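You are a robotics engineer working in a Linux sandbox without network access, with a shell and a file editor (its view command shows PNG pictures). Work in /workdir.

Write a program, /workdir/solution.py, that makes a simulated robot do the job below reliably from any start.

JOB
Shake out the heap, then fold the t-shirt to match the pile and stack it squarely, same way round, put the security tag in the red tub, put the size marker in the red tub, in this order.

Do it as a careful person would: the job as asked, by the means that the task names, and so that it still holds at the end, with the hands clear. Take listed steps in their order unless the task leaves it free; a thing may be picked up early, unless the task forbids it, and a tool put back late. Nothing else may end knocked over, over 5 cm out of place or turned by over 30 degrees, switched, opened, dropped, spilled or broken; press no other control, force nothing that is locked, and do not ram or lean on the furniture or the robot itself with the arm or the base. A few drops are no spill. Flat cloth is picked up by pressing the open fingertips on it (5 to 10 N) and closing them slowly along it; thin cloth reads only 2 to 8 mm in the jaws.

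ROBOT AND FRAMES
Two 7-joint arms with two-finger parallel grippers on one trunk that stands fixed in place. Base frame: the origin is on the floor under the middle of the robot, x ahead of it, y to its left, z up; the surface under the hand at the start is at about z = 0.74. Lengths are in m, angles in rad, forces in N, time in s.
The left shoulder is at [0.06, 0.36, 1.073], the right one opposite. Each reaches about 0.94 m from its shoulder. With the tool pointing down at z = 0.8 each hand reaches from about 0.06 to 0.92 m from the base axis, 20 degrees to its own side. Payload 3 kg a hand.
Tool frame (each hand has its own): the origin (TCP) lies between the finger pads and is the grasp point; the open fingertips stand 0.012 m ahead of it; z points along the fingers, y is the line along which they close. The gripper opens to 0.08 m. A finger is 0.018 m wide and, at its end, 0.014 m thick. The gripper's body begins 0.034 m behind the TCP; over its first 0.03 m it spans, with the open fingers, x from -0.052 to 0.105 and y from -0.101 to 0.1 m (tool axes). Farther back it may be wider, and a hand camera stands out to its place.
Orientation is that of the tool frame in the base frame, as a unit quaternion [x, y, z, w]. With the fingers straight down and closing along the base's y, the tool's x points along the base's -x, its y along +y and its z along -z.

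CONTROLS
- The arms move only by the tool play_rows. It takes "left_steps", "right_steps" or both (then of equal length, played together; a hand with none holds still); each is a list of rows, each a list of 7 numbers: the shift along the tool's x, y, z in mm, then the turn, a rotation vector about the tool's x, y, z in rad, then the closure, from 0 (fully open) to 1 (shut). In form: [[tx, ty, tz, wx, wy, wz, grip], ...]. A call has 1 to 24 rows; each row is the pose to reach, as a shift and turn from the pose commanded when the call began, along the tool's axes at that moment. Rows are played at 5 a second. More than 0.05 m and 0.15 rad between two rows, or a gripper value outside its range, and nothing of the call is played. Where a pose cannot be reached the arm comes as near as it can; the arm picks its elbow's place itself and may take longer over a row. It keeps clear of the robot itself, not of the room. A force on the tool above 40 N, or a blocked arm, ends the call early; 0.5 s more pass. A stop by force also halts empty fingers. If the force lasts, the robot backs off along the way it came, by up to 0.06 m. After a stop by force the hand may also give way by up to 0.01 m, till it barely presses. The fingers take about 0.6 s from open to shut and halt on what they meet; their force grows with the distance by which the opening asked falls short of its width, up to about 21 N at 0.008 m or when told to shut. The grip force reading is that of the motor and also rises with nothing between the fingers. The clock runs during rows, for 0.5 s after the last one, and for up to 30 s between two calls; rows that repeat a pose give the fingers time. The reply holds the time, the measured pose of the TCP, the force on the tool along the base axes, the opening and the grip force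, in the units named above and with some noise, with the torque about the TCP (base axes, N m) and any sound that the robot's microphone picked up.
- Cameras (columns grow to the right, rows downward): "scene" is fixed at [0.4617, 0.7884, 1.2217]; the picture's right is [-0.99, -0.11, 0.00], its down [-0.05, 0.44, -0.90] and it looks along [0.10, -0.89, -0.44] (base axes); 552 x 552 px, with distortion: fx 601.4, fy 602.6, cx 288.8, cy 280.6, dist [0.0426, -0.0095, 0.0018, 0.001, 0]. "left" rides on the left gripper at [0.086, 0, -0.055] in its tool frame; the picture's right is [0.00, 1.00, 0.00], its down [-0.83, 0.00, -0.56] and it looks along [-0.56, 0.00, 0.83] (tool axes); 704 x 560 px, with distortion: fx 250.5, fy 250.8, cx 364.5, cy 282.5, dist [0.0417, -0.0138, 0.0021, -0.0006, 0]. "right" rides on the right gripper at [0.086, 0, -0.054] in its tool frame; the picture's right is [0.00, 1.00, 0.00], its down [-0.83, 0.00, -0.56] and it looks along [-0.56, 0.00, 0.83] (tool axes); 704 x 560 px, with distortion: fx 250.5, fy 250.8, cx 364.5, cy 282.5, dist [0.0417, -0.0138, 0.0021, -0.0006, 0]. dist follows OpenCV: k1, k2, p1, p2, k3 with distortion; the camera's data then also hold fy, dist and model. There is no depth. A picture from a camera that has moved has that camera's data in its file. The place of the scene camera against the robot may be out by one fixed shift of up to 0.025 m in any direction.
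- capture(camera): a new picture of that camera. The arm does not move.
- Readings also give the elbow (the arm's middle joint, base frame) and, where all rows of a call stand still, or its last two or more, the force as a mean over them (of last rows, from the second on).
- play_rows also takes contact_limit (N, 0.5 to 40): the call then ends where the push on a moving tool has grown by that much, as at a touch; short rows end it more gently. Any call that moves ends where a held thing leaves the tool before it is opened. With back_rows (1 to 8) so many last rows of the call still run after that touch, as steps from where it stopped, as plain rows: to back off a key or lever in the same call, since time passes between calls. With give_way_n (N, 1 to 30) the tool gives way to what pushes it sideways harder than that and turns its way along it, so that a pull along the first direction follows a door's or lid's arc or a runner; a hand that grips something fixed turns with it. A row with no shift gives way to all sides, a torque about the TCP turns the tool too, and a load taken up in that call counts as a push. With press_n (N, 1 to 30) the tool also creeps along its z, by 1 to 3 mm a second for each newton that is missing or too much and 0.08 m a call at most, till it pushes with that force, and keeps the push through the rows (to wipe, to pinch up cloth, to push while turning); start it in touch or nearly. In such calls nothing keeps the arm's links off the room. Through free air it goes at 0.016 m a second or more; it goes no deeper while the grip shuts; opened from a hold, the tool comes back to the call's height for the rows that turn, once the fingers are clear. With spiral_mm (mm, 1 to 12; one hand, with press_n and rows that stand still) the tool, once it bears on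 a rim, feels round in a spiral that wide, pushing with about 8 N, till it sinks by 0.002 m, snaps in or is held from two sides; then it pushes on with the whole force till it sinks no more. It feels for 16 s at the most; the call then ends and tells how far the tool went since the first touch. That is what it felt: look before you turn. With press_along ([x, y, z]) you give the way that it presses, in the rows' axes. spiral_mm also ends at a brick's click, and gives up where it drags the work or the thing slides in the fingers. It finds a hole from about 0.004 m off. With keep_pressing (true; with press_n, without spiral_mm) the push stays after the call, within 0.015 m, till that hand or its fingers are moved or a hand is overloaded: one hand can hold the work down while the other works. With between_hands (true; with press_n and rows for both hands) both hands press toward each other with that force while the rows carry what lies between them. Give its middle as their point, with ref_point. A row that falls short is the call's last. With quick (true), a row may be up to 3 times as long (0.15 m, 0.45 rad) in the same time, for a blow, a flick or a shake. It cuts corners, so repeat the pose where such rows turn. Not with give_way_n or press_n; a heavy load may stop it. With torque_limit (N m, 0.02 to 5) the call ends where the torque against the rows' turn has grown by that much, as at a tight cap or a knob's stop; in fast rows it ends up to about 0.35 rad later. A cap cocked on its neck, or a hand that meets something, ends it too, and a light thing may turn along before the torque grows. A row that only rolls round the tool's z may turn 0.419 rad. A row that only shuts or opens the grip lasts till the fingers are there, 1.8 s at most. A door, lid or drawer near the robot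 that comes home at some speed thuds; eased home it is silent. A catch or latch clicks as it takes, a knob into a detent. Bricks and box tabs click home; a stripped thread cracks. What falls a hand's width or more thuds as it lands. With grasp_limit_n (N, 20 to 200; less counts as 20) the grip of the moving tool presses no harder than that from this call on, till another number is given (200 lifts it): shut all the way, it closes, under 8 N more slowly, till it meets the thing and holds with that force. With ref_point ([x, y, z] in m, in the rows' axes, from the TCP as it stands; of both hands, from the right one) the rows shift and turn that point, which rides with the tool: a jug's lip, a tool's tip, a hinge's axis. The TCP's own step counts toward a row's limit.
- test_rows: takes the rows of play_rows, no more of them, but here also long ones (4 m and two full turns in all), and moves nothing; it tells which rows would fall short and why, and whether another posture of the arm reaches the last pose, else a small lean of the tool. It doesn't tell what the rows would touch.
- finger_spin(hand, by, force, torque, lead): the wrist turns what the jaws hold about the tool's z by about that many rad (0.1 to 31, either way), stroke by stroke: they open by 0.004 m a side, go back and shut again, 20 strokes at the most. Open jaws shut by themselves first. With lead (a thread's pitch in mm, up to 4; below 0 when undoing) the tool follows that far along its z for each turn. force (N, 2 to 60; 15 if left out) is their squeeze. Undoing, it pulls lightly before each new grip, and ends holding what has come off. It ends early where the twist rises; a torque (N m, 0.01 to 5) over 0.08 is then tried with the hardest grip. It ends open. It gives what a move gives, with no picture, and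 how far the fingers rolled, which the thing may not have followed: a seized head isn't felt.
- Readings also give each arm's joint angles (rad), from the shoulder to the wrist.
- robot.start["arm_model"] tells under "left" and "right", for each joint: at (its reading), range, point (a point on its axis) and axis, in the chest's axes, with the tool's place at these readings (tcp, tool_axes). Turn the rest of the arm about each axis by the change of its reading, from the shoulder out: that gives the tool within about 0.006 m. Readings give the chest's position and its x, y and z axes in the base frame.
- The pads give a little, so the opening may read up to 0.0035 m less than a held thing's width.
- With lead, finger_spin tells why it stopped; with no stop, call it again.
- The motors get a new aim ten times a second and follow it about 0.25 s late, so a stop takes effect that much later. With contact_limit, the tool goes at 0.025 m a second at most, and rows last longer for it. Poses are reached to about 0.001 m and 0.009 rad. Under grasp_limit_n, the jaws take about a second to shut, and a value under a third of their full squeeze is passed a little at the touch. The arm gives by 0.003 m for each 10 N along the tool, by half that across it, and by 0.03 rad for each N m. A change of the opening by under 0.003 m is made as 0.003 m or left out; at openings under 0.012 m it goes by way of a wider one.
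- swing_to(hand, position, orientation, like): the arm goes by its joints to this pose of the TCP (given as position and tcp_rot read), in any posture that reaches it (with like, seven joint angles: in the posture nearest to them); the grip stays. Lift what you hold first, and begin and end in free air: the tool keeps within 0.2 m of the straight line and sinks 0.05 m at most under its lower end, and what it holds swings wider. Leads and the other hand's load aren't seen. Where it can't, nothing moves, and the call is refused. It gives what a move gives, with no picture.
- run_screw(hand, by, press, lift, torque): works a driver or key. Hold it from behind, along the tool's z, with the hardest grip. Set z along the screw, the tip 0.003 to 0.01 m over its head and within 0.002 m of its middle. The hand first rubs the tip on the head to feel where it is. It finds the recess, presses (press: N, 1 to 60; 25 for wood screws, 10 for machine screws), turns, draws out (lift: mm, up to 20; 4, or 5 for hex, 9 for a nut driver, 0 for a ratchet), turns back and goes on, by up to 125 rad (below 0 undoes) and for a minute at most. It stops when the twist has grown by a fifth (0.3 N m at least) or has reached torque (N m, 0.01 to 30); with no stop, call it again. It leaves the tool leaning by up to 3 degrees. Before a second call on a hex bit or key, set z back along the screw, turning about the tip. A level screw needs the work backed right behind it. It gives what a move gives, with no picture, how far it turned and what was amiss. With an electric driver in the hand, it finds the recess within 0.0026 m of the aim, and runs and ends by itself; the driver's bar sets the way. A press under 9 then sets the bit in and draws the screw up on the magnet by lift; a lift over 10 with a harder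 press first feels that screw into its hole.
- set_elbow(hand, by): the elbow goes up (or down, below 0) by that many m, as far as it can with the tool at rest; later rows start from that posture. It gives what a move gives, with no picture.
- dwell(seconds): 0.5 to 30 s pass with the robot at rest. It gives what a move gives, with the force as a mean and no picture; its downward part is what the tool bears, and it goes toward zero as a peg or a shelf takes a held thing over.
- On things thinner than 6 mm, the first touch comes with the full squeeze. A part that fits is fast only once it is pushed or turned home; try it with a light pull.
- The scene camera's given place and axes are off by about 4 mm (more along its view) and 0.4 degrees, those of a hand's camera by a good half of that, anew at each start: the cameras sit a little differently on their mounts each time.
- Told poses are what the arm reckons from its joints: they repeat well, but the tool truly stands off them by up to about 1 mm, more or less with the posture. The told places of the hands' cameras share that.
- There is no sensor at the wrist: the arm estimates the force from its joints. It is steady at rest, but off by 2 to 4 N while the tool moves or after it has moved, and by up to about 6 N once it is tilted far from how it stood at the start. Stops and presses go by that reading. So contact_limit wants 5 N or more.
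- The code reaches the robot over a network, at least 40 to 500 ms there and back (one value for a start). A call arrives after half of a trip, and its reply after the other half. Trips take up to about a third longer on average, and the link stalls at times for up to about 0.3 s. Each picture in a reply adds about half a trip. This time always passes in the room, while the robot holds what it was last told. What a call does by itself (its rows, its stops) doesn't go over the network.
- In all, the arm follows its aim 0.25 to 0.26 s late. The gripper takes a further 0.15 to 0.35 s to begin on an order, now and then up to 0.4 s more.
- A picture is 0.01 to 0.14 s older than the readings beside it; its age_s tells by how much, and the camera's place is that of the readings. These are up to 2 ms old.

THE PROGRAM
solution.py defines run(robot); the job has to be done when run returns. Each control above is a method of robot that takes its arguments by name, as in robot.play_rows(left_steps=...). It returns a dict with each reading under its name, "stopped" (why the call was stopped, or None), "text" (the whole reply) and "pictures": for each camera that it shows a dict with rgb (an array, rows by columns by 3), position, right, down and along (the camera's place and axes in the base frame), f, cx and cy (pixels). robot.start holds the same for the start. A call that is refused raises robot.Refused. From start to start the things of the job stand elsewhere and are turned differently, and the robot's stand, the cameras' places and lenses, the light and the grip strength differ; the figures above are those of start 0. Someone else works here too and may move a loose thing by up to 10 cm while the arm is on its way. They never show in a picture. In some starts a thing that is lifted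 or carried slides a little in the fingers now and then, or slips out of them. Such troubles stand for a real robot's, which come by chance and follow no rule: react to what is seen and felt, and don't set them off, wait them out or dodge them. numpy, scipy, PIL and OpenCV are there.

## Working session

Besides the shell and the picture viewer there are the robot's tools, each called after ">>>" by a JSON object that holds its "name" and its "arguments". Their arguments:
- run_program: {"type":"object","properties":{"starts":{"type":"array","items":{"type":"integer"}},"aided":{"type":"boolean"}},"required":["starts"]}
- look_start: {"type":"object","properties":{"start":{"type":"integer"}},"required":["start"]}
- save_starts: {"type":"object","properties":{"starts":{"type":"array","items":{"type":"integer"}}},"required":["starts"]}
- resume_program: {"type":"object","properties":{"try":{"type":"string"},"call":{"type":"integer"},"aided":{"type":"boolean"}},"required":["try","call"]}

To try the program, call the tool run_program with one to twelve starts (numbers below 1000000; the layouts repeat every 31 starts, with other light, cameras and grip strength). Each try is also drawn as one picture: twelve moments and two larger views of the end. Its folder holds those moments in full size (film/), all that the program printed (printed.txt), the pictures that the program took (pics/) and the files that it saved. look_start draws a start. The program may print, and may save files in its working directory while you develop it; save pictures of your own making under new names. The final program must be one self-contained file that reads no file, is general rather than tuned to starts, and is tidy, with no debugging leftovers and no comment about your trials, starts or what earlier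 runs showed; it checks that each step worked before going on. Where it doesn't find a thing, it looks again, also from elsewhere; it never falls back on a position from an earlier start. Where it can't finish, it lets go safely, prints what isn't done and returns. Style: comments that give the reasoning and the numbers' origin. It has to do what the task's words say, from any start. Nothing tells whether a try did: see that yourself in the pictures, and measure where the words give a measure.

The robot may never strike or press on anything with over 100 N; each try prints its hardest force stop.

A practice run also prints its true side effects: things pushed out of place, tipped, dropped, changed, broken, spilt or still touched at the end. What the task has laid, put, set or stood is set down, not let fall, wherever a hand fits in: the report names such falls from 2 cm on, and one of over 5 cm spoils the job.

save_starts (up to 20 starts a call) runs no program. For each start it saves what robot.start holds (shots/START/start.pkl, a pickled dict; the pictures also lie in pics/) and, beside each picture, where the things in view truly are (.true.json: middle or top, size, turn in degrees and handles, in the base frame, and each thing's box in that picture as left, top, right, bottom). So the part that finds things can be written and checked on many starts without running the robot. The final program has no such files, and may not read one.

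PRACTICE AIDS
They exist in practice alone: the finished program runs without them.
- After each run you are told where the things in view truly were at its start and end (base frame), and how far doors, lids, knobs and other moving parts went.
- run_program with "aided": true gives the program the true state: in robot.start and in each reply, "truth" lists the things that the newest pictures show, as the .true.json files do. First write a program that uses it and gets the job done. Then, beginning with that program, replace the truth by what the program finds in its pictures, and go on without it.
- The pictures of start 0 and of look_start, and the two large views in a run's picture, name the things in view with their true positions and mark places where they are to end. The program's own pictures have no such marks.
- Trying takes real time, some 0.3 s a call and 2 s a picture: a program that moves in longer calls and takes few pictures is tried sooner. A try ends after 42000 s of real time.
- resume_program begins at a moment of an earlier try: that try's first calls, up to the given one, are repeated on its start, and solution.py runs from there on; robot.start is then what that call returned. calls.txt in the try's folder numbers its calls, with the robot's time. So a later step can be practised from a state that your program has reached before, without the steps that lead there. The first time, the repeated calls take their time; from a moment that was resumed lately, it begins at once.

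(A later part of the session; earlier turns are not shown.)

View /workdir/dev/left0.png

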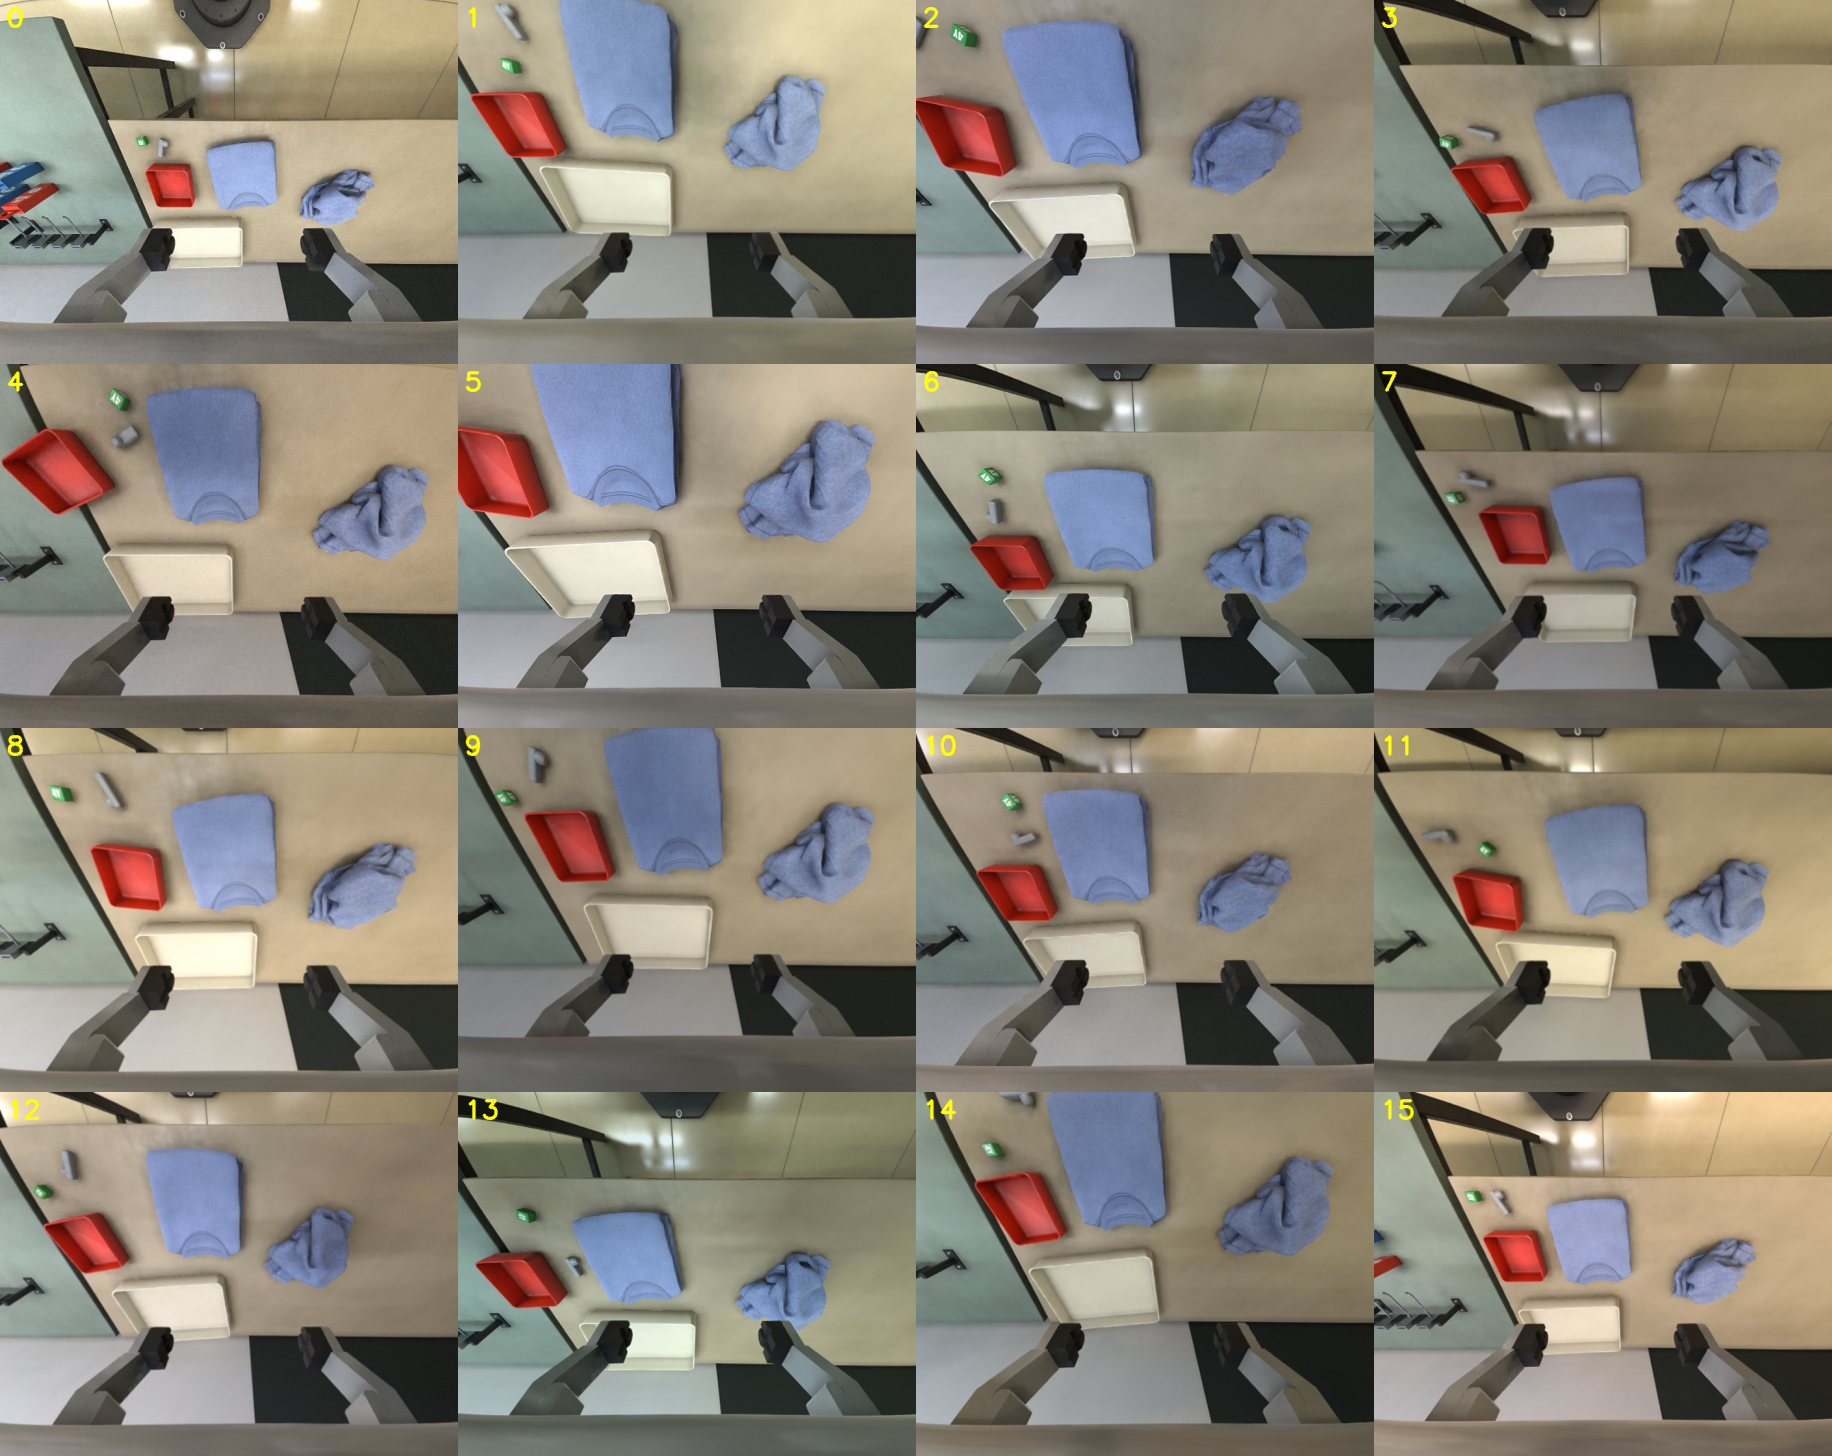

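View /workdir/dev/scene0.png

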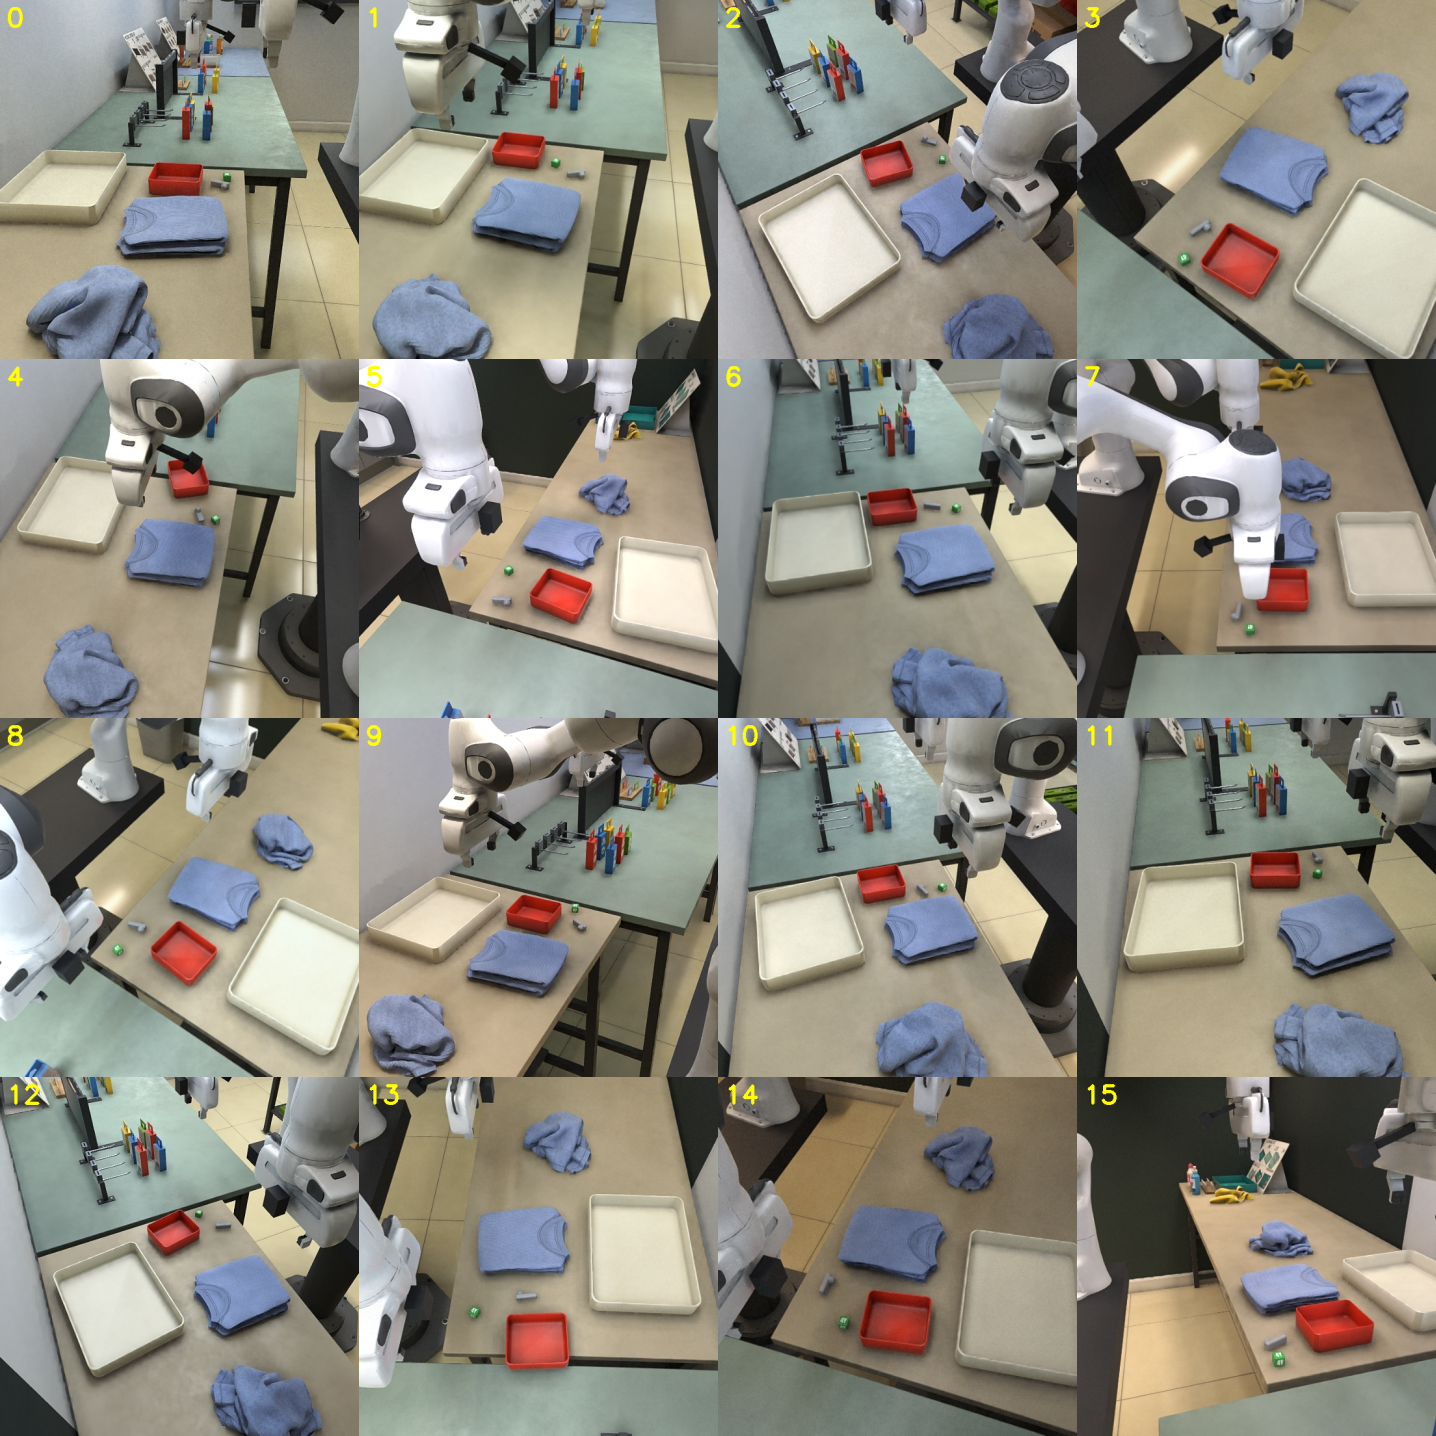

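View /workdir/dev/left1.png

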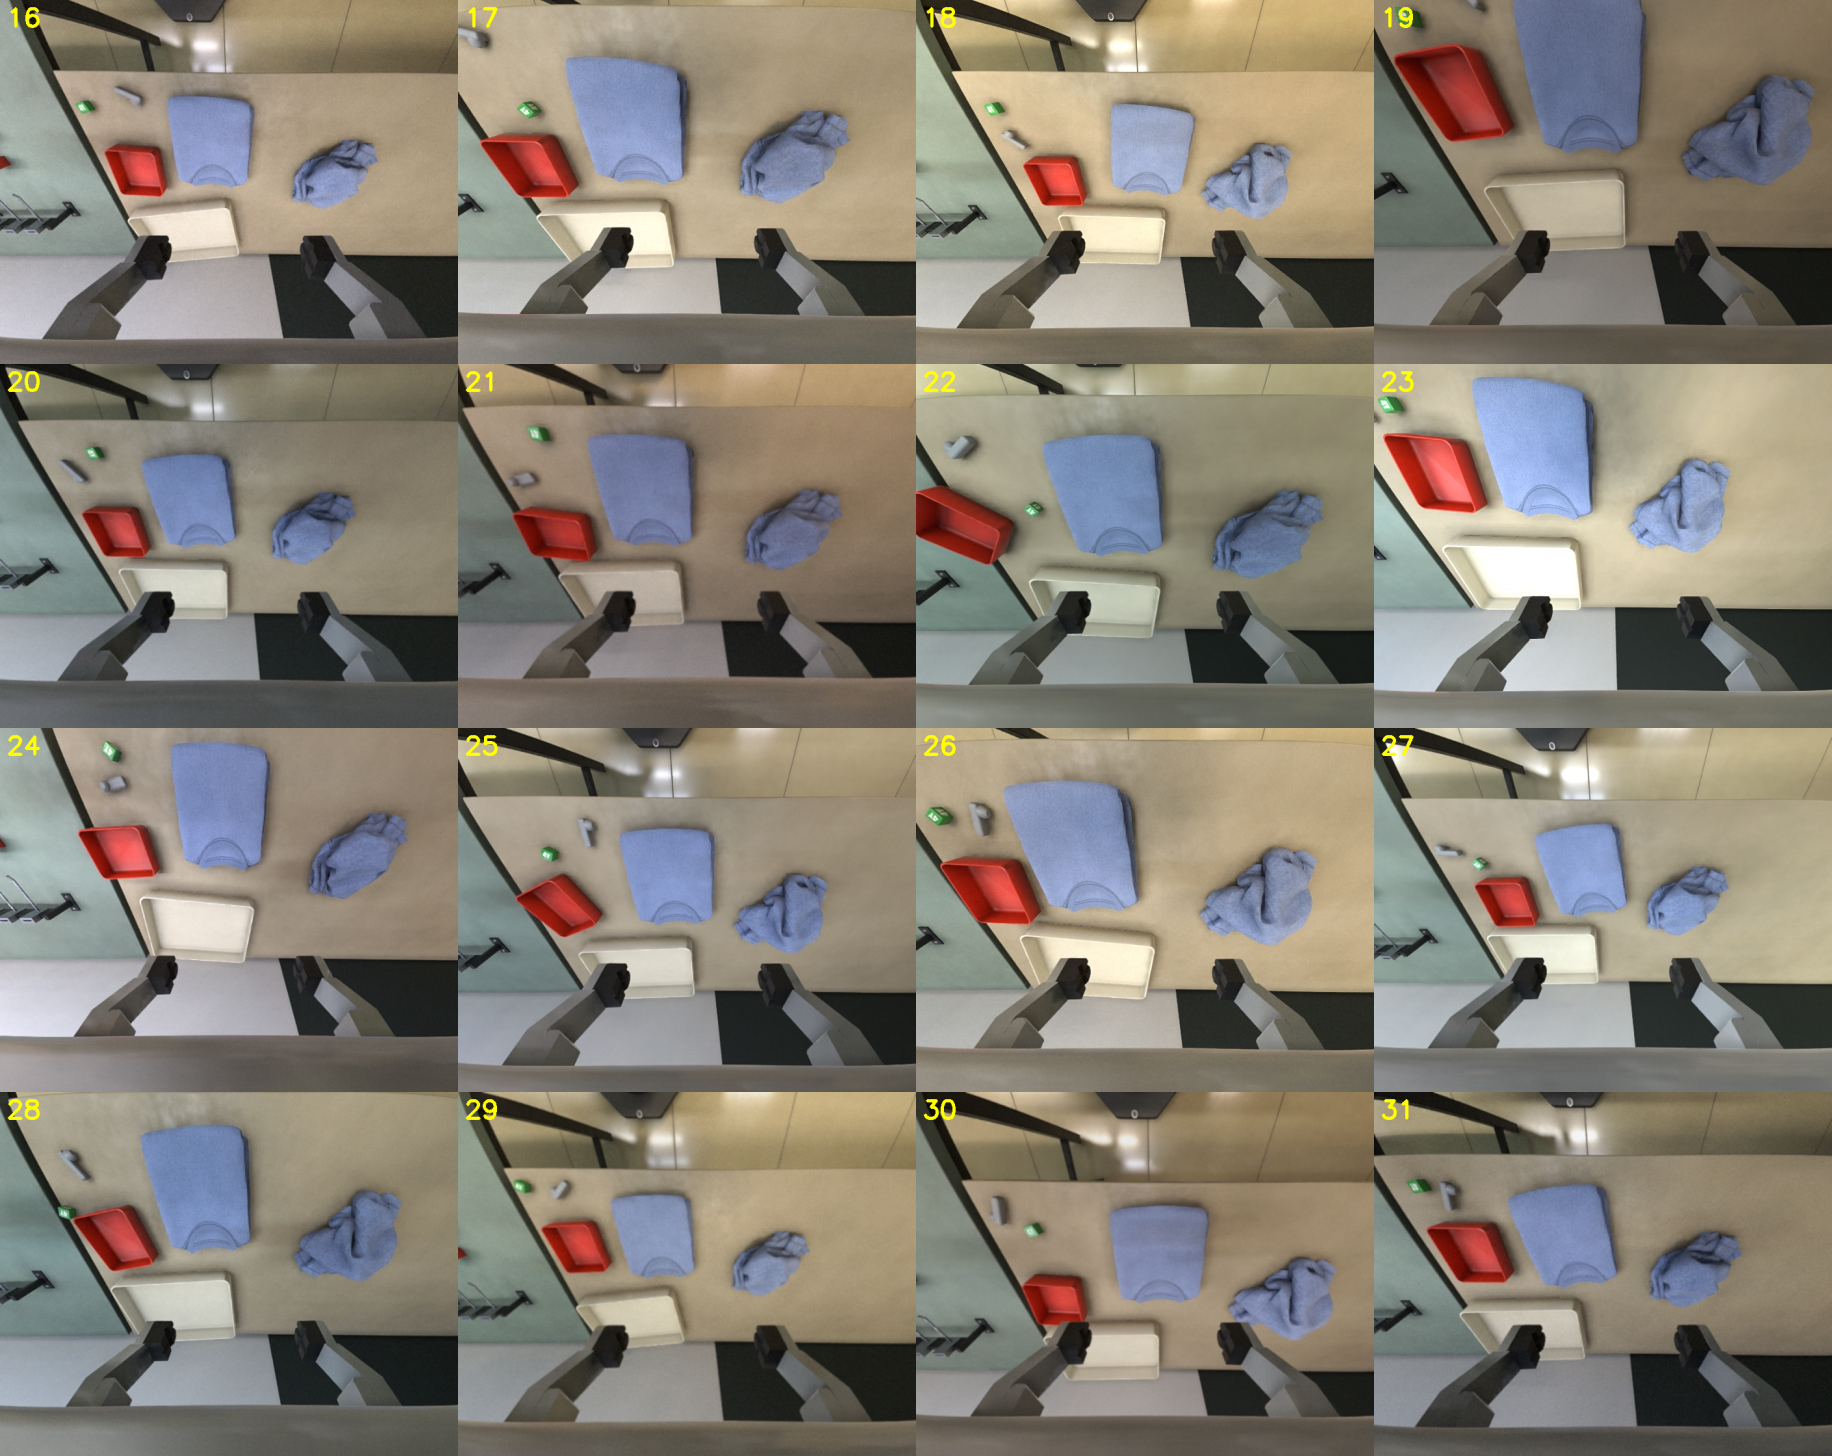

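```bash
cd /workdir; python3 -c "
import json,pickle,numpy as np
for s in range(40):
    d=pickle.load(open(f'shots/{s}/start.pkl','rb'))
    th={}
    for c in ['left','right','scene']:
        for t in json.load(open(f'shots/{s}/pics/000_{c}.true.json'))['things']:
            th[(t['name'],str(t.get('centre',t.get('top'))))]=t
    h=[t for t in th.values() if t['name']=='blue t-shirt'][0]
    p=sorted([t for t in th.values() if t['name'].startswith('folded')],key=lambda t:t['centre'][2])
    c=np.array(h['centre'])
    print(s,h['centre'],h['top_z'],(np.array(h['own_corners'])-c)[:,:2].round(3).tolist(),(np.array(h['neck'])-c).round(3), '| pile',len(p),p[-1]['centre'],p[-1]['yaw'], 'dy',round(c[1]-p[-1]['centre'][1],3))
"; python3 -c "
import json
n=set()
for s in range(40):
    for c in ['left','right','scene']:
        for t in json.load(open(f'/workdir/shots/{s}/pics/000_{c}.true.json'))['things']: n.add(t['name'])
print(n)"
```

```text
0 [0.651, 0.368, 0.77] 0.838 [[0.071, 0.008], [0.015, 0.001], [-0.036, 0.101], [0.06, -0.076]] [-0.087  0.026 -0.026] | pile 2 [0.577, 0.088, 0.771] -82.0 dy 0.28
1 [0.668, 0.393, 0.77] 0.838 [[-0.07, -0.008], [-0.015, -0.002], [0.037, -0.102], [-0.059, 0.075]] [ 0.087 -0.027 -0.026] | pile 2 [0.571, 0.076, 0.771] -96.0 dy 0.317
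2 [0.651, 0.317, 0.77] 0.838 [[0.071, 0.008], [0.016, 0.002], [-0.036, 0.102], [0.06, -0.075]] [-0.087  0.027 -0.026] | pile 2 [0.576, 0.022, 0.771] -88.0 dy 0.295
3 [0.669, 0.493, 0.77] 0.838 [[-0.071, -0.008], [-0.016, -0.002], [0.036, -0.102], [-0.06, 0.075]] [ 0.087 -0.027 -0.026] | pile 2 [0.576, 0.174, 0.771] -79.0 dy 0.319
4 [0.668, 0.493, 0.77] 0.838 [[-0.07, -0.008], [-0.015, -0.002], [0.037, -0.102], [-0.059, 0.075]] [ 0.087 -0.027 -0.026] | pile 2 [0.567, 0.143, 0.771] -88.0 dy 0.35
5 [0.669, 0.393, 0.77] 0.838 [[-0.071, -0.008], [-0.016, -0.002], [0.036, -0.102], [-0.06, 0.075]] [ 0.087 -0.027 -0.026] | pile 2 [0.583, 0.071, 0.771] -95.0 dy 0.322
6 [0.668, 0.393, 0.77] 0.838 [[-0.07, -0.008], [-0.015, -0.002], [0.037, -0.102], [-0.059, 0.075]] [ 0.087 -0.027 -0.026] | pile 2 [0.582, 0.057, 0.771] -89.0 dy 0.336
7 [0.651, 0.318, 0.77] 0.838 [[0.071, 0.008], [0.015, 0.001], [-0.036, 0.101], [0.06, -0.076]] [-0.087  0.026 -0.026] | pile 2 [0.571, 0.037, 0.771] -82.0 dy 0.281
8 [0.651, 0.417, 0.77] 0.838 [[0.071, 0.008], [0.016, 0.002], [-0.036, 0.102], [0.06, -0.075]] [-0.087  0.027 -0.026] | pile 2 [0.588, 0.135, 0.771] -82.0 dy 0.282
9 [0.669, 0.493, 0.77] 0.838 [[-0.071, -0.008], [-0.016, -0.002], [0.036, -0.102], [-0.06, 0.075]] [ 0.087 -0.027 -0.026] | pile 2 [0.578, 0.186, 0.771] -84.0 dy 0.307
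10 [0.651, 0.368, 0.77] 0.838 [[0.071, 0.008], [0.015, 0.001], [-0.036, 0.101], [0.06, -0.076]] [-0.087  0.026 -0.026] | pile 2 [0.557, 0.06, 0.771] -89.0 dy 0.308
11 [0.669, 0.393, 0.77] 0.838 [[-0.071, -0.008], [-0.016, -0.002], [0.036, -0.102], [-0.06, 0.075]] [ 0.087 -0.027 -0.026] | pile 2 [0.579, 0.122, 0.771] -82.0 dy 0.271
12 [0.668, 0.393, 0.77] 0.838 [[-0.07, -0.008], [-0.015, -0.002], [0.037, -0.102], [-0.059, 0.075]] [ 0.087 -0.027 -0.026] | pile 2 [0.569, 0.121, 0.771] -91.0 dy 0.272
13 [0.669, 0.293, 0.77] 0.838 [[-0.071, -0.008], [-0.016, -0.002], [0.036, -0.102], [-0.06, 0.075]] [ 0.086 -0.027 -0.026] | pile 2 [0.583, -0.065, 0.771] -84.0 dy 0.358
14 [0.669, 0.293, 0.77] 0.838 [[-0.071, -0.008], [-0.016, -0.002], [0.036, -0.102], [-0.06, 0.075]] [ 0.086 -0.027 -0.026] | pile 2 [0.582, -0.05, 0.771] -85.0 dy 0.343
15 [0.651, 0.468, 0.77] 0.838 [[0.071, 0.008], [0.015, 0.001], [-0.036, 0.101], [0.06, -0.076]] [-0.087  0.026 -0.026] | pile 2 [0.57, 0.149, 0.771] -85.0 dy 0.319
16 [0.651, 0.468, 0.77] 0.838 [[0.071, 0.008], [0.015, 0.001], [-0.036, 0.101], [0.06, -0.076]] [-0.087  0.026 -0.026] | pile 2 [0.571, 0.157, 0.771] -93.0 dy 0.311
17 [0.651, 0.468, 0.77] 0.838 [[0.071, 0.008], [0.015, 0.001], [-0.036, 0.101], [0.06, -0.076]] [-0.087  0.026 -0.026] | pile 2 [0.594, 0.162, 0.771] -94.0 dy 0.306
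18 [0.668, 0.443, 0.77] 0.838 [[-0.07, -0.008], [-0.015, -0.002], [0.037, -0.102], [-0.059, 0.075]] [ 0.087 -0.027 -0.026] | pile 2 [0.586, 0.181, 0.771] -96.0 dy 0.262
19 [0.668, 0.393, 0.77] 0.838 [[-0.07, -0.008], [-0.015, -0.002], [0.037, -0.102], [-0.059, 0.075]] [ 0.087 -0.027 -0.026] | pile 2 [0.582, 0.079, 0.771] -90.0 dy 0.314
20 [0.651, 0.417, 0.77] 0.838 [[0.071, 0.008], [0.016, 0.002], [-0.036, 0.102], [0.06, -0.075]] [-0.087  0.027 -0.026] | pile 2 [0.587, 0.129, 0.771] -86.0 dy 0.288
21 [0.651, 0.468, 0.77] 0.838 [[0.071, 0.008], [0.015, 0.001], [-0.036, 0.101], [0.06, -0.076]] [-0.087  0.026 -0.026] | pile 2 [0.571, 0.152, 0.771] -91.0 dy 0.316
22 [0.651, 0.468, 0.77] 0.838 [[0.071, 0.008], [0.015, 0.001], [-0.036, 0.101], [0.06, -0.076]] [-0.087  0.026 -0.026] | pile 2 [0.58, 0.161, 0.771] -87.0 dy 0.307
23 [0.719, 0.293, 0.77] 0.838 [[-0.071, -0.008], [-0.016, -0.002], [0.036, -0.102], [-0.06, 0.075]] [ 0.086 -0.027 -0.026] | pile 2 [0.617, 0.004, 0.771] -94.0 dy 0.289
24 [0.651, 0.468, 0.77] 0.838 [[0.071, 0.008], [0.015, 0.001], [-0.036, 0.101], [0.06, -0.076]] [-0.087  0.026 -0.026] | pile 2 [0.562, 0.152, 0.771] -92.0 dy 0.316
25 [0.668, 0.393, 0.77] 0.838 [[-0.07, -0.008], [-0.015, -0.002], [0.037, -0.102], [-0.059, 0.075]] [ 0.087 -0.027 -0.026] | pile 2 [0.578, 0.12, 0.771] -88.0 dy 0.273
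26 [0.668, 0.393, 0.77] 0.838 [[-0.07, -0.008], [-0.015, -0.002], [0.037, -0.102], [-0.059, 0.075]] [ 0.087 -0.027 -0.026] | pile 2 [0.58, 0.041, 0.771] -89.0 dy 0.352
27 [0.651, 0.468, 0.77] 0.838 [[0.071, 0.008], [0.015, 0.001], [-0.036, 0.101], [0.06, -0.076]] [-0.087  0.026 -0.026] | pile 2 [0.575, 0.213, 0.771] -82.0 dy 0.255
28 [0.668, 0.393, 0.77] 0.838 [[-0.07, -0.008], [-0.015, -0.002], [0.037, -0.102], [-0.059, 0.075]] [ 0.087 -0.027 -0.026] | pile 2 [0.577, 0.066, 0.771] -87.0 dy 0.327
29 [0.651, 0.468, 0.77] 0.838 [[0.071, 0.008], [0.015, 0.001], [-0.036, 0.101], [0.06, -0.076]] [-0.087  0.026 -0.026] | pile 2 [0.577, 0.168, 0.771] -87.0 dy 0.3
30 [0.669, 0.393, 0.77] 0.838 [[-0.071, -0.008], [-0.016, -0.002], [0.036, -0.102], [-0.06, 0.075]] [ 0.087 -0.027 -0.026] | pile 2 [0.563, 0.09, 0.771] -88.0 dy 0.303
31 [0.651, 0.368, 0.77] 0.838 [[0.071, 0.008], [0.015, 0.001], [-0.036, 0.101], [0.06, -0.076]] [-0.087  0.026 -0.026] | pile 2 [0.577, 0.088, 0.771] -82.0 dy 0.28
32 [0.668, 0.393, 0.77] 0.838 [[-0.07, -0.008], [-0.015, -0.002], [0.037, -0.102], [-0.059, 0.075]] [ 0.087 -0.027 -0.026] | pile 2 [0.571, 0.076, 0.771] -96.0 dy 0.317
33 [0.651, 0.318, 0.77] 0.838 [[0.071, 0.008], [0.015, 0.001], [-0.036, 0.101], [0.06, -0.076]] [-0.087  0.026 -0.026] | pile 2 [0.576, 0.023, 0.771] -88.0 dy 0.295
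34 [0.669, 0.493, 0.77] 0.838 [[-0.071, -0.008], [-0.016, -0.002], [0.036, -0.102], [-0.06, 0.075]] [ 0.087 -0.027 -0.026] | pile 2 [0.576, 0.174, 0.771] -79.0 dy 0.319
35 [0.668, 0.493, 0.77] 0.838 [[-0.07, -0.008], [-0.015, -0.002], [0.037, -0.102], [-0.059, 0.075]] [ 0.087 -0.027 -0.026] | pile 2 [0.567, 0.143, 0.771] -88.0 dy 0.35
36 [0.669, 0.393, 0.77] 0.838 [[-0.071, -0.008], [-0.016, -0.002], [0.036, -0.102], [-0.06, 0.075]] [ 0.087 -0.027 -0.026] | pile 2 [0.583, 0.071, 0.771] -95.0 dy 0.322
37 [0.668, 0.393, 0.77] 0.838 [[-0.07, -0.008], [-0.015, -0.002], [0.037, -0.102], [-0.059, 0.075]] [ 0.087 -0.027 -0.026] | pile 2 [0.582, 0.057, 0.771] -89.0 dy 0.336
38 [0.651, 0.318, 0.77] 0.838 [[0.071, 0.008], [0.015, 0.001], [-0.036, 0.101], [0.06, -0.076]] [-0.087  0.026 -0.026] | pile 2 [0.571, 0.037, 0.771] -82.0 dy 0.281
39 [0.651, 0.418, 0.77] 0.838 [[0.071, 0.008], [0.015, 0.001], [-0.036, 0.101], [0.06, -0.076]] [-0.087  0.026 -0.026] | pile 2 [0.588, 0.135, 0.771] -82.0 dy 0.283
{'red tub', 'security tag', 'display hook', 'clothes basket', 'folded blue t-shirt', 'lint sheet pack', 'blue t-shirt', 'rim block pack', 'size marker'}
```

```bash
cd /workdir; cat > dev/base0.py <<'E'
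import time, pickle
import numpy as np, cv2
from scipy.spatial.transform import Rotation as Rot

TABLE_Z=0.74
DOWN=np.array([[-1.,0,0],[0,1,0],[0,0,-1]])
def rz(a): return Rot.from_rotvec([0,0,a]).as_matrix()
def ry(a): return Rot.from_rotvec([0,a,0]).as_matrix()
def rx(a): return Rot.from_rotvec([a,0,0]).as_matrix()
def tool(yaw=0.,lean=0.):
    """fingers down, yawed; lean>0 tips the fingers toward the heading"""
    return rz(yaw)@ry(-lean)@DOWN
class Bot:
    def __init__(s,robot):
        s.r=robot; s.last=robot.start; s.grip={h:1-min(1,robot.start[h+'_finger_gap']/0.08) for h in('left','right')}
        for h in s.grip: s.grip[h]=1.0 if s.grip[h]>0.8 else 0.0 if s.grip[h]<0.03 else s.grip[h]
        s.n=0; s.t0=time.time()
    def pos(s,h): return np.array(s.last[h+'_position'],float)
    def rot(s,h): return Rot.from_quat(s.last[h+'_tcp_rot']).as_matrix()
    def gap(s,h): return s.last[h+'_finger_gap']
    def force(s,h): return np.array(s.last[h+'_contact_force'])
    def play(s,poses,**kw):
        n=len(next(iter(poses.values())))
        for a in range(0,n,24):
            args={}
            for h,ps in poses.items():
                p0,R0=s.pos(h),s.rot(h)
                args[h+'_steps']=[[*map(float,R0.T@(p-p0)*1000),*map(float,Rot.from_matrix(R0.T@R).as_rotvec()),float(g)] for p,R,g in ps[a:a+24]]
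                s.grip[h]=ps[a:a+24][-1][2]
            s.last=s.r.play_rows(**args,**kw)
            if s.last['stopped']:
                print('  stopped:',s.last['stopped']); break
        return s.last
    def path(s,way,step=0.04,turn=0.13,**kw):
        """way: {hand:[(p,R,g),...]} equal counts; None keeps"""
        cur={h:(s.pos(h),s.rot(h),s.grip[h]) for h in way}; out={h:[] for h in way}
        for i in range(len(next(iter(way.values())))):
            nxt={}; n=1
            for h in way:
                w=list(way[h][i])+[None]*3
                p=cur[h][0] if w[0] is None else np.array(w[0],float); R=cur[h][1] if w[1] is None else w[1]; g=cur[h][2] if w[2] is None else w[2]
                rv=Rot.from_matrix(cur[h][1].T@R).as_rotvec(); nxt[h]=(p,R,g,rv)
                n=max(n,int(np.ceil(np.linalg.norm(p-cur[h][0])/step)),int(np.ceil(np.linalg.norm(rv)/turn)))
            for h in way:
                p,R,g,rv=nxt[h]; c=cur[h]
                out[h]+=[(c[0]+(p-c[0])*k/n,c[1]@Rot.from_rotvec(rv*k/n).as_matrix(),c[2]+(g-c[2])*k/n) for k in range(1,n+1)]
                cur[h]=(p,R,g)
        return s.play(out,**kw)
    def go(s,h,p=None,R=None,g=None,**kw): return s.path({h:[(p,R,g)]},**kw)
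    def look(s,cam,name=None):
        r=s.r.capture(camera=cam); s.last={**s.last,**r}; pic=r['pictures'][cam]
        s.n+=1
        pickle.dump(dict(pic,truth=r.get('truth'),state={k:v for k,v in r.items() if k not in('pictures','truth','text')}),open(f'p{s.n:02d}_{name or cam}.pkl','wb'))
        for t in (r.get('truth') or []):
            if isinstance(t,dict) and t.get('name')=='blue t-shirt': print('   truth',{k:v for k,v in t.items() if k not in('box','name')})
        return pic
    def say(s,m):
        print(f"[{s.last['time']:.1f}s real {time.time()-s.t0:.0f}] {m} | L {s.pos('left').round(3)} gap {s.gap('left')} F {s.force('left')} | R {s.pos('right').round(3)} gap {s.gap('right')} F {s.force('right')}")
def project(pic,P):
    P=np.asarray(P,float)-pic['position']
    z=P@pic['along']; zz=np.maximum(z,1e-3); x=P@pic['right']/zz; y=P@pic['down']/zz
    k1,k2,p1,p2,k3=pic['dist']; r2=x*x+y*y; bad=(z<0.01)|(r2>3.6); r2=np.minimum(r2,3.6)
    d=1+k1*r2+k2*r2*r2+k3*r2**3
    u=pic['f']*(x*d+2*p1*x*y+p2*(r2+2*x*x))+pic['cx']; v=pic['fy']*(y*d+p1*(r2+2*y*y)+2*p2*x*y)+pic['cy']
    return np.stack([np.where(bad,-1e4,u),np.where(bad,-1e4,v)],-1)
def ortho(pic,x0=0.3,x1=1.2,y0=-0.3,y1=1.2,res=0.002,z=TABLE_Z):
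    """map: x up, y to the left"""
    X,Y=np.meshgrid(np.arange(x1,x0,-res),np.arange(y1,y0,-res),indexing='ij')
    uv=project(pic,np.stack([X,Y,np.full_like(X,z)],-1)).astype(np.float32)
    return cv2.remap(pic['rgb'],uv[...,0],uv[...,1],cv2.INTER_LINEAR)
E
cat > dev/e1.py <<'E'
def run(robot):
    b=Bot(robot)
    print(type(robot.start.get('truth')), str(robot.start.get('truth'))[:300])
    b.say('start')
    r=b.go('left',[0.62,0.5,1.2],tool(0,-0.45)); print(r['text'], r['pictures'].keys()); b.say('moved')
    b.look('left'); b.say('pic')
    b.go('left',[0.65,0.37,0.9],tool(0,0)); 
    b.go('left',[0.65,0.37,0.80],step=0.02); b.say('down')
    b.look('left')
    b.path({'left':[(None,None,k/6) for k in range(1,7)]+[(None,None,1)]*2}); b.say('shut')
    b.path({'left':[([0.65,0.37,1.35],None)],'right':[([0.45,-0.2,1.15],tool(1.2,0.9))]}); b.say('lifted')
    b.look('right'); b.look('scene'); b.look('left'); b.say('pics')
E
cat dev/base0.py dev/e1.py > solution.py
```

```text
(no output)
```

>>> {"name": "run_program", "arguments": {"starts": [0], "aided": true}}

```text
start 0: the program ran to its end; ended at 21 s after 10 calls; force stops 0; side effects: tee is still touched; picture: runs/003_start0/film.png
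truly, at the start (base frame, m): blue t-shirt middle [0.651, 0.368, 0.77], its own corners (two of the hem, then the upper outer ends) [[0.722, 0.376, 0.742], [0.666, 0.369, 0.741], [0.615, 0.469, 0.741], [0.711, 0.292, 0.741]], the middle of its top edge [0.564, 0.394, 0.744], 20% lying open; security tag middle [0.487, -0.124, 0.749], turned 162.0 degrees; red tub top [0.598, -0.119, 0.743], turned -91.0 degrees; size marker middle [0.468, -0.172, 0.75], turned -82.0 degrees; lint sheet pack middle [0.615, -0.499, 0.807], turned -86.0 degrees; rim block pack middle [0.545, -0.499, 0.802], turned -85.0 degrees; display hook middle [0.735, -0.44, 0.807], turned -90.0 degrees; lint sheet pack middle [0.545, -0.582, 0.807], turned -85.0 degrees; display hook middle [0.735, -0.5, 0.807], turned -90.0 degrees; rim block pack middle [0.615, -0.582, 0.802], turned -94.0 degrees; display hook middle [0.735, -0.56, 0.807], turned -90.0 degrees; red tub middle [0.598, -0.119, 0.762], turned -91.0 degrees; folded blue t-shirt middle [0.577, 0.088, 0.771], turned -82.0 degrees; folded blue t-shirt middle [0.589, 0.098, 0.75], turned -84.0 degrees
truly, at the end (base frame, m): blue t-shirt middle [0.66, 0.366, 1.273], its own corners (two of the hem, then the upper outer ends) [[0.698, 0.406, 1.218], [0.682, 0.359, 1.269], [0.606, 0.417, 1.223], [0.744, 0.38, 1.109]], the middle of its top edge [0.58, 0.362, 1.195], 13% lying open; security tag middle [0.487, -0.124, 0.749], turned 162.0 degrees; red tub top [0.598, -0.119, 0.743], turned -91.0 degrees; size marker middle [0.468, -0.172, 0.75], turned -82.0 degrees; red tub middle [0.598, -0.119, 0.762], turned -91.0 degrees
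004, 0.0, 1.073]
chest axes: [[1.0, 0.0, 0.0002], [0.0, 1.0, 0.0002], [-0.0002, -0.0002, 1.0]] dict_keys([])
[3.4s real 4] moved | L [0.62  0.5   1.199] gap 0.0799 F [-1.1 -2.2 -0.4] | R [ 0.572 -0.368  1.02 ] gap 0.0799 F [-0.1  0.6  0.5]
   truth {'centre': [0.651, 0.368, 0.77], 'corners': [[0.555, 0.385, 0.743], [0.665, 0.279, 0.749], [0.759, 0.366, 0.751], [0.611, 0.481, 0.748]], 'top_z': 0.838, 'own_corners': [[0.722, 0.376, 0.742], [0.666, 0.369, 0.741], [0.615, 0.469, 0.741], [0.711, 0.292, 0.741]], 'lies_open': 0.2, 'neck': [0.564, 0.394, 0.744]}
[3.4s real 5] pic | L [0.62  0.5   1.199] gap 0.0799 F [-1.1 -2.2 -0.4] | R [ 0.572 -0.368  1.02 ] gap 0.0799 F [-0.1  0.6  0.5]
[8.8s real 17] down | L [0.65  0.369 0.801] gap 0.0799 F [-1.1 -0.9 -0.2] | R [ 0.572 -0.368  1.02 ] gap 0.0799 F [-0.4 -0.1 -0.1]
   truth {'centre': [0.651, 0.366, 0.767], 'corners': [[0.555, 0.385, 0.744], [0.665, 0.279, 0.749], [0.76, 0.365, 0.751], [0.61, 0.481, 0.748]], 'top_z': 0.83, 'own_corners': [[0.722, 0.376, 0.742], [0.666, 0.369, 0.741], [0.614, 0.469, 0.741], [0.711, 0.292, 0.741]], 'lies_open': 0.2, 'neck': [0.564, 0.394, 0.744]}
[15.1s real 94] shut | L [0.65  0.37  0.801] gap 0.0088 F [-1.  -0.6 -0.6] | R [ 0.572 -0.368  1.02 ] gap 0.0799 F [-0.4  0.1  0.2]
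[19.1s real 157] lifted | L [0.651 0.369 1.349] gap 0.0088 F [-0.3 -0.7 -1.4] | R [ 0.451 -0.2    1.15 ] gap 0.0799 F [ 0.7  0.9 -0.4]
   truth {'centre': [0.66, 0.366, 1.273], 'corners': [[0.569, 0.414, 1.309], [0.599, 0.321, 1.32], [0.725, 0.313, 1.129], [0.743, 0.418, 1.192]], 'top_z': 1.382, 'own_corners': [[0.699, 0.406, 1.218], [0.682, 0.359, 1.268], [0.606, 0.418, 1.223], [0.745, 0.377, 1.109]], 'lies_open': 0.13, 'neck': [0.58, 0.363, 1.194]}
   truth {'centre': [0.66, 0.366, 1.273], 'corners': [[0.569, 0.414, 1.309], [0.599, 0.321, 1.32], [0.725, 0.315, 1.129], [0.741, 0.42, 1.192]], 'top_z': 1.382, 'own_corners': [[0.699, 0.406, 1.218], [0.682, 0.359, 1.269], [0.606, 0.417, 1.223], [0.742, 0.379, 1.109]], 'lies_open': 0.13, 'neck': [0.58, 0.363, 1.195]}
   truth {'centre': [0.66, 0.366, 1.273], 'corners': [[0.569, 0.414, 1.309], [0.599, 0.321, 1.32], [0.725, 0.318, 1.128], [0.742, 0.422, 1.193]], 'top_z': 1.383, 'own_corners': [[0.698, 0.407, 1.218], [0.682, 0.359, 1.269], [0.606, 0.417, 1.223], [0.743, 0.383, 1.109]], 'lies_open': 0.13, 'neck': [0.579, 0.363, 1.195]}
[19.1s real 185] pics | L [0.651 0.369 1.349] gap 0.0088 F [-0.3 -0.7 -1.4] | R [ 0.451 -0.2    1.15 ] gap 0.0799 F [ 0.7  0.9 -0.4]
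```

```bash
cd /workdir; ls runs/003_start0 runs/003_start0/*/; cat runs/003_start0/calls.txt; head -c 1500 runs/003_start0/printed.txt
```

```text
runs/003_start0:
calls.txt
film
film.png
p01_left.pkl
p02_left.pkl
p03_right.pkl
p04_scene.pkl
p05_left.pkl
pics
printed.txt
solution.py

runs/003_start0/film/:
00_0s.png
01_0s.png
02_7s.png
03_7s.png
04_7s.png
05_15s.png
06_15s.png
07_20s.png
08_20s.png
09_20s.png
10_21s.png
11_21s.png

runs/003_start0/pics/:
000_left.json
000_left.png
000_right.json
000_right.png
000_scene.json
000_scene.png
002_left.json
002_left.png
006_left.json
006_left.png
010_right.json
010_right.png
011_scene.json
011_scene.png
012_left.json
012_left.png
1 3.4 s play_rows
2 3.8 s capture
3 6.7 s play_rows
4 8.8 s play_rows
5 9.3 s capture
6 15.1 s play_rows
7 19.1 s play_rows
8 19.5 s capture
9 20.1 s capture
10 20.6 s capture
<class 'list'> [{'name': 'blue t-shirt', 'centre': [0.651, 0.368, 0.77], 'corners': [[0.555, 0.385, 0.743], [0.665, 0.279, 0.749], [0.759, 0.366, 0.751], [0.611, 0.481, 0.748]], 'top_z': 0.838, 'own_corners': [[0.722, 0.376, 0.742], [0.666, 0.369, 0.741], [0.615, 0.469, 0.741], [0.711, 0.292, 0.741]], 'lies_open':
[0.0s real 0] start | L [0.404 0.067 1.102] gap 0.0799 F [0. 0. 0.] | R [ 0.572 -0.368  1.02 ] gap 0.0799 F [0. 0. 0.]
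time: 3.4
left_position: [0.6196, 0.5, 1.1989]
left_tcp_rot: [0.002, 0.975, -0.001, -0.223]
left_contact_force: [-1.1, -2.2, -0.4]
left_ft_torque: [0.32, -0.04, -0.02]
left_finger_gap: 0.0799
left_grasp_force: 0.1
left_joint angles: [0.056, 0.44, -0.377, 1.122, 0.021, 2.039, -0.321]
left_elbow: [0.265, 0.3791, 1.3261]
right_position: [0.5717, -0.3683, 1.0198]
right_tcp_rot: [-0.001, 1.0, 0.0, 0.001]
right_contact_force: [-0.1, 0.6, 0.5]
right_ft_torque: [0.03, 0.01, -0.12]
right_finger_gap: 0.0799
right_grasp_force: 0.1
right_joint angles: [-0.017, -0.045, 0.002, 2.264, 0.0, 0.922, -0.017]
right_elbow: [0.1279, -0.3611, 1.3919]
left joints allow a turn about the tool's z of: [3.491, -2.793]
chest position: [-0.0004, 0.0, 1.073]
chest axes: [[1.0, 0.0, 0.0002], [0.0, 1.0, 0.0002], [-0.0002, -0.0002, 1.0]] dict_keys([])
[3.4s real 4] moved | L [0.62  0.5   1.199] gap 0.0799 F [-1.1 -2.2 -0.4] | R [ 0.572 -0.368  1.02 ] gap 0.0799 F [-0.1  0.6  0.5]
   truth {'centre': [0.651, 0.368, 0.77], 'corners': [[0.555, 0.385, 0.743], [0.665, 0.279, 0.749], [0.7
```

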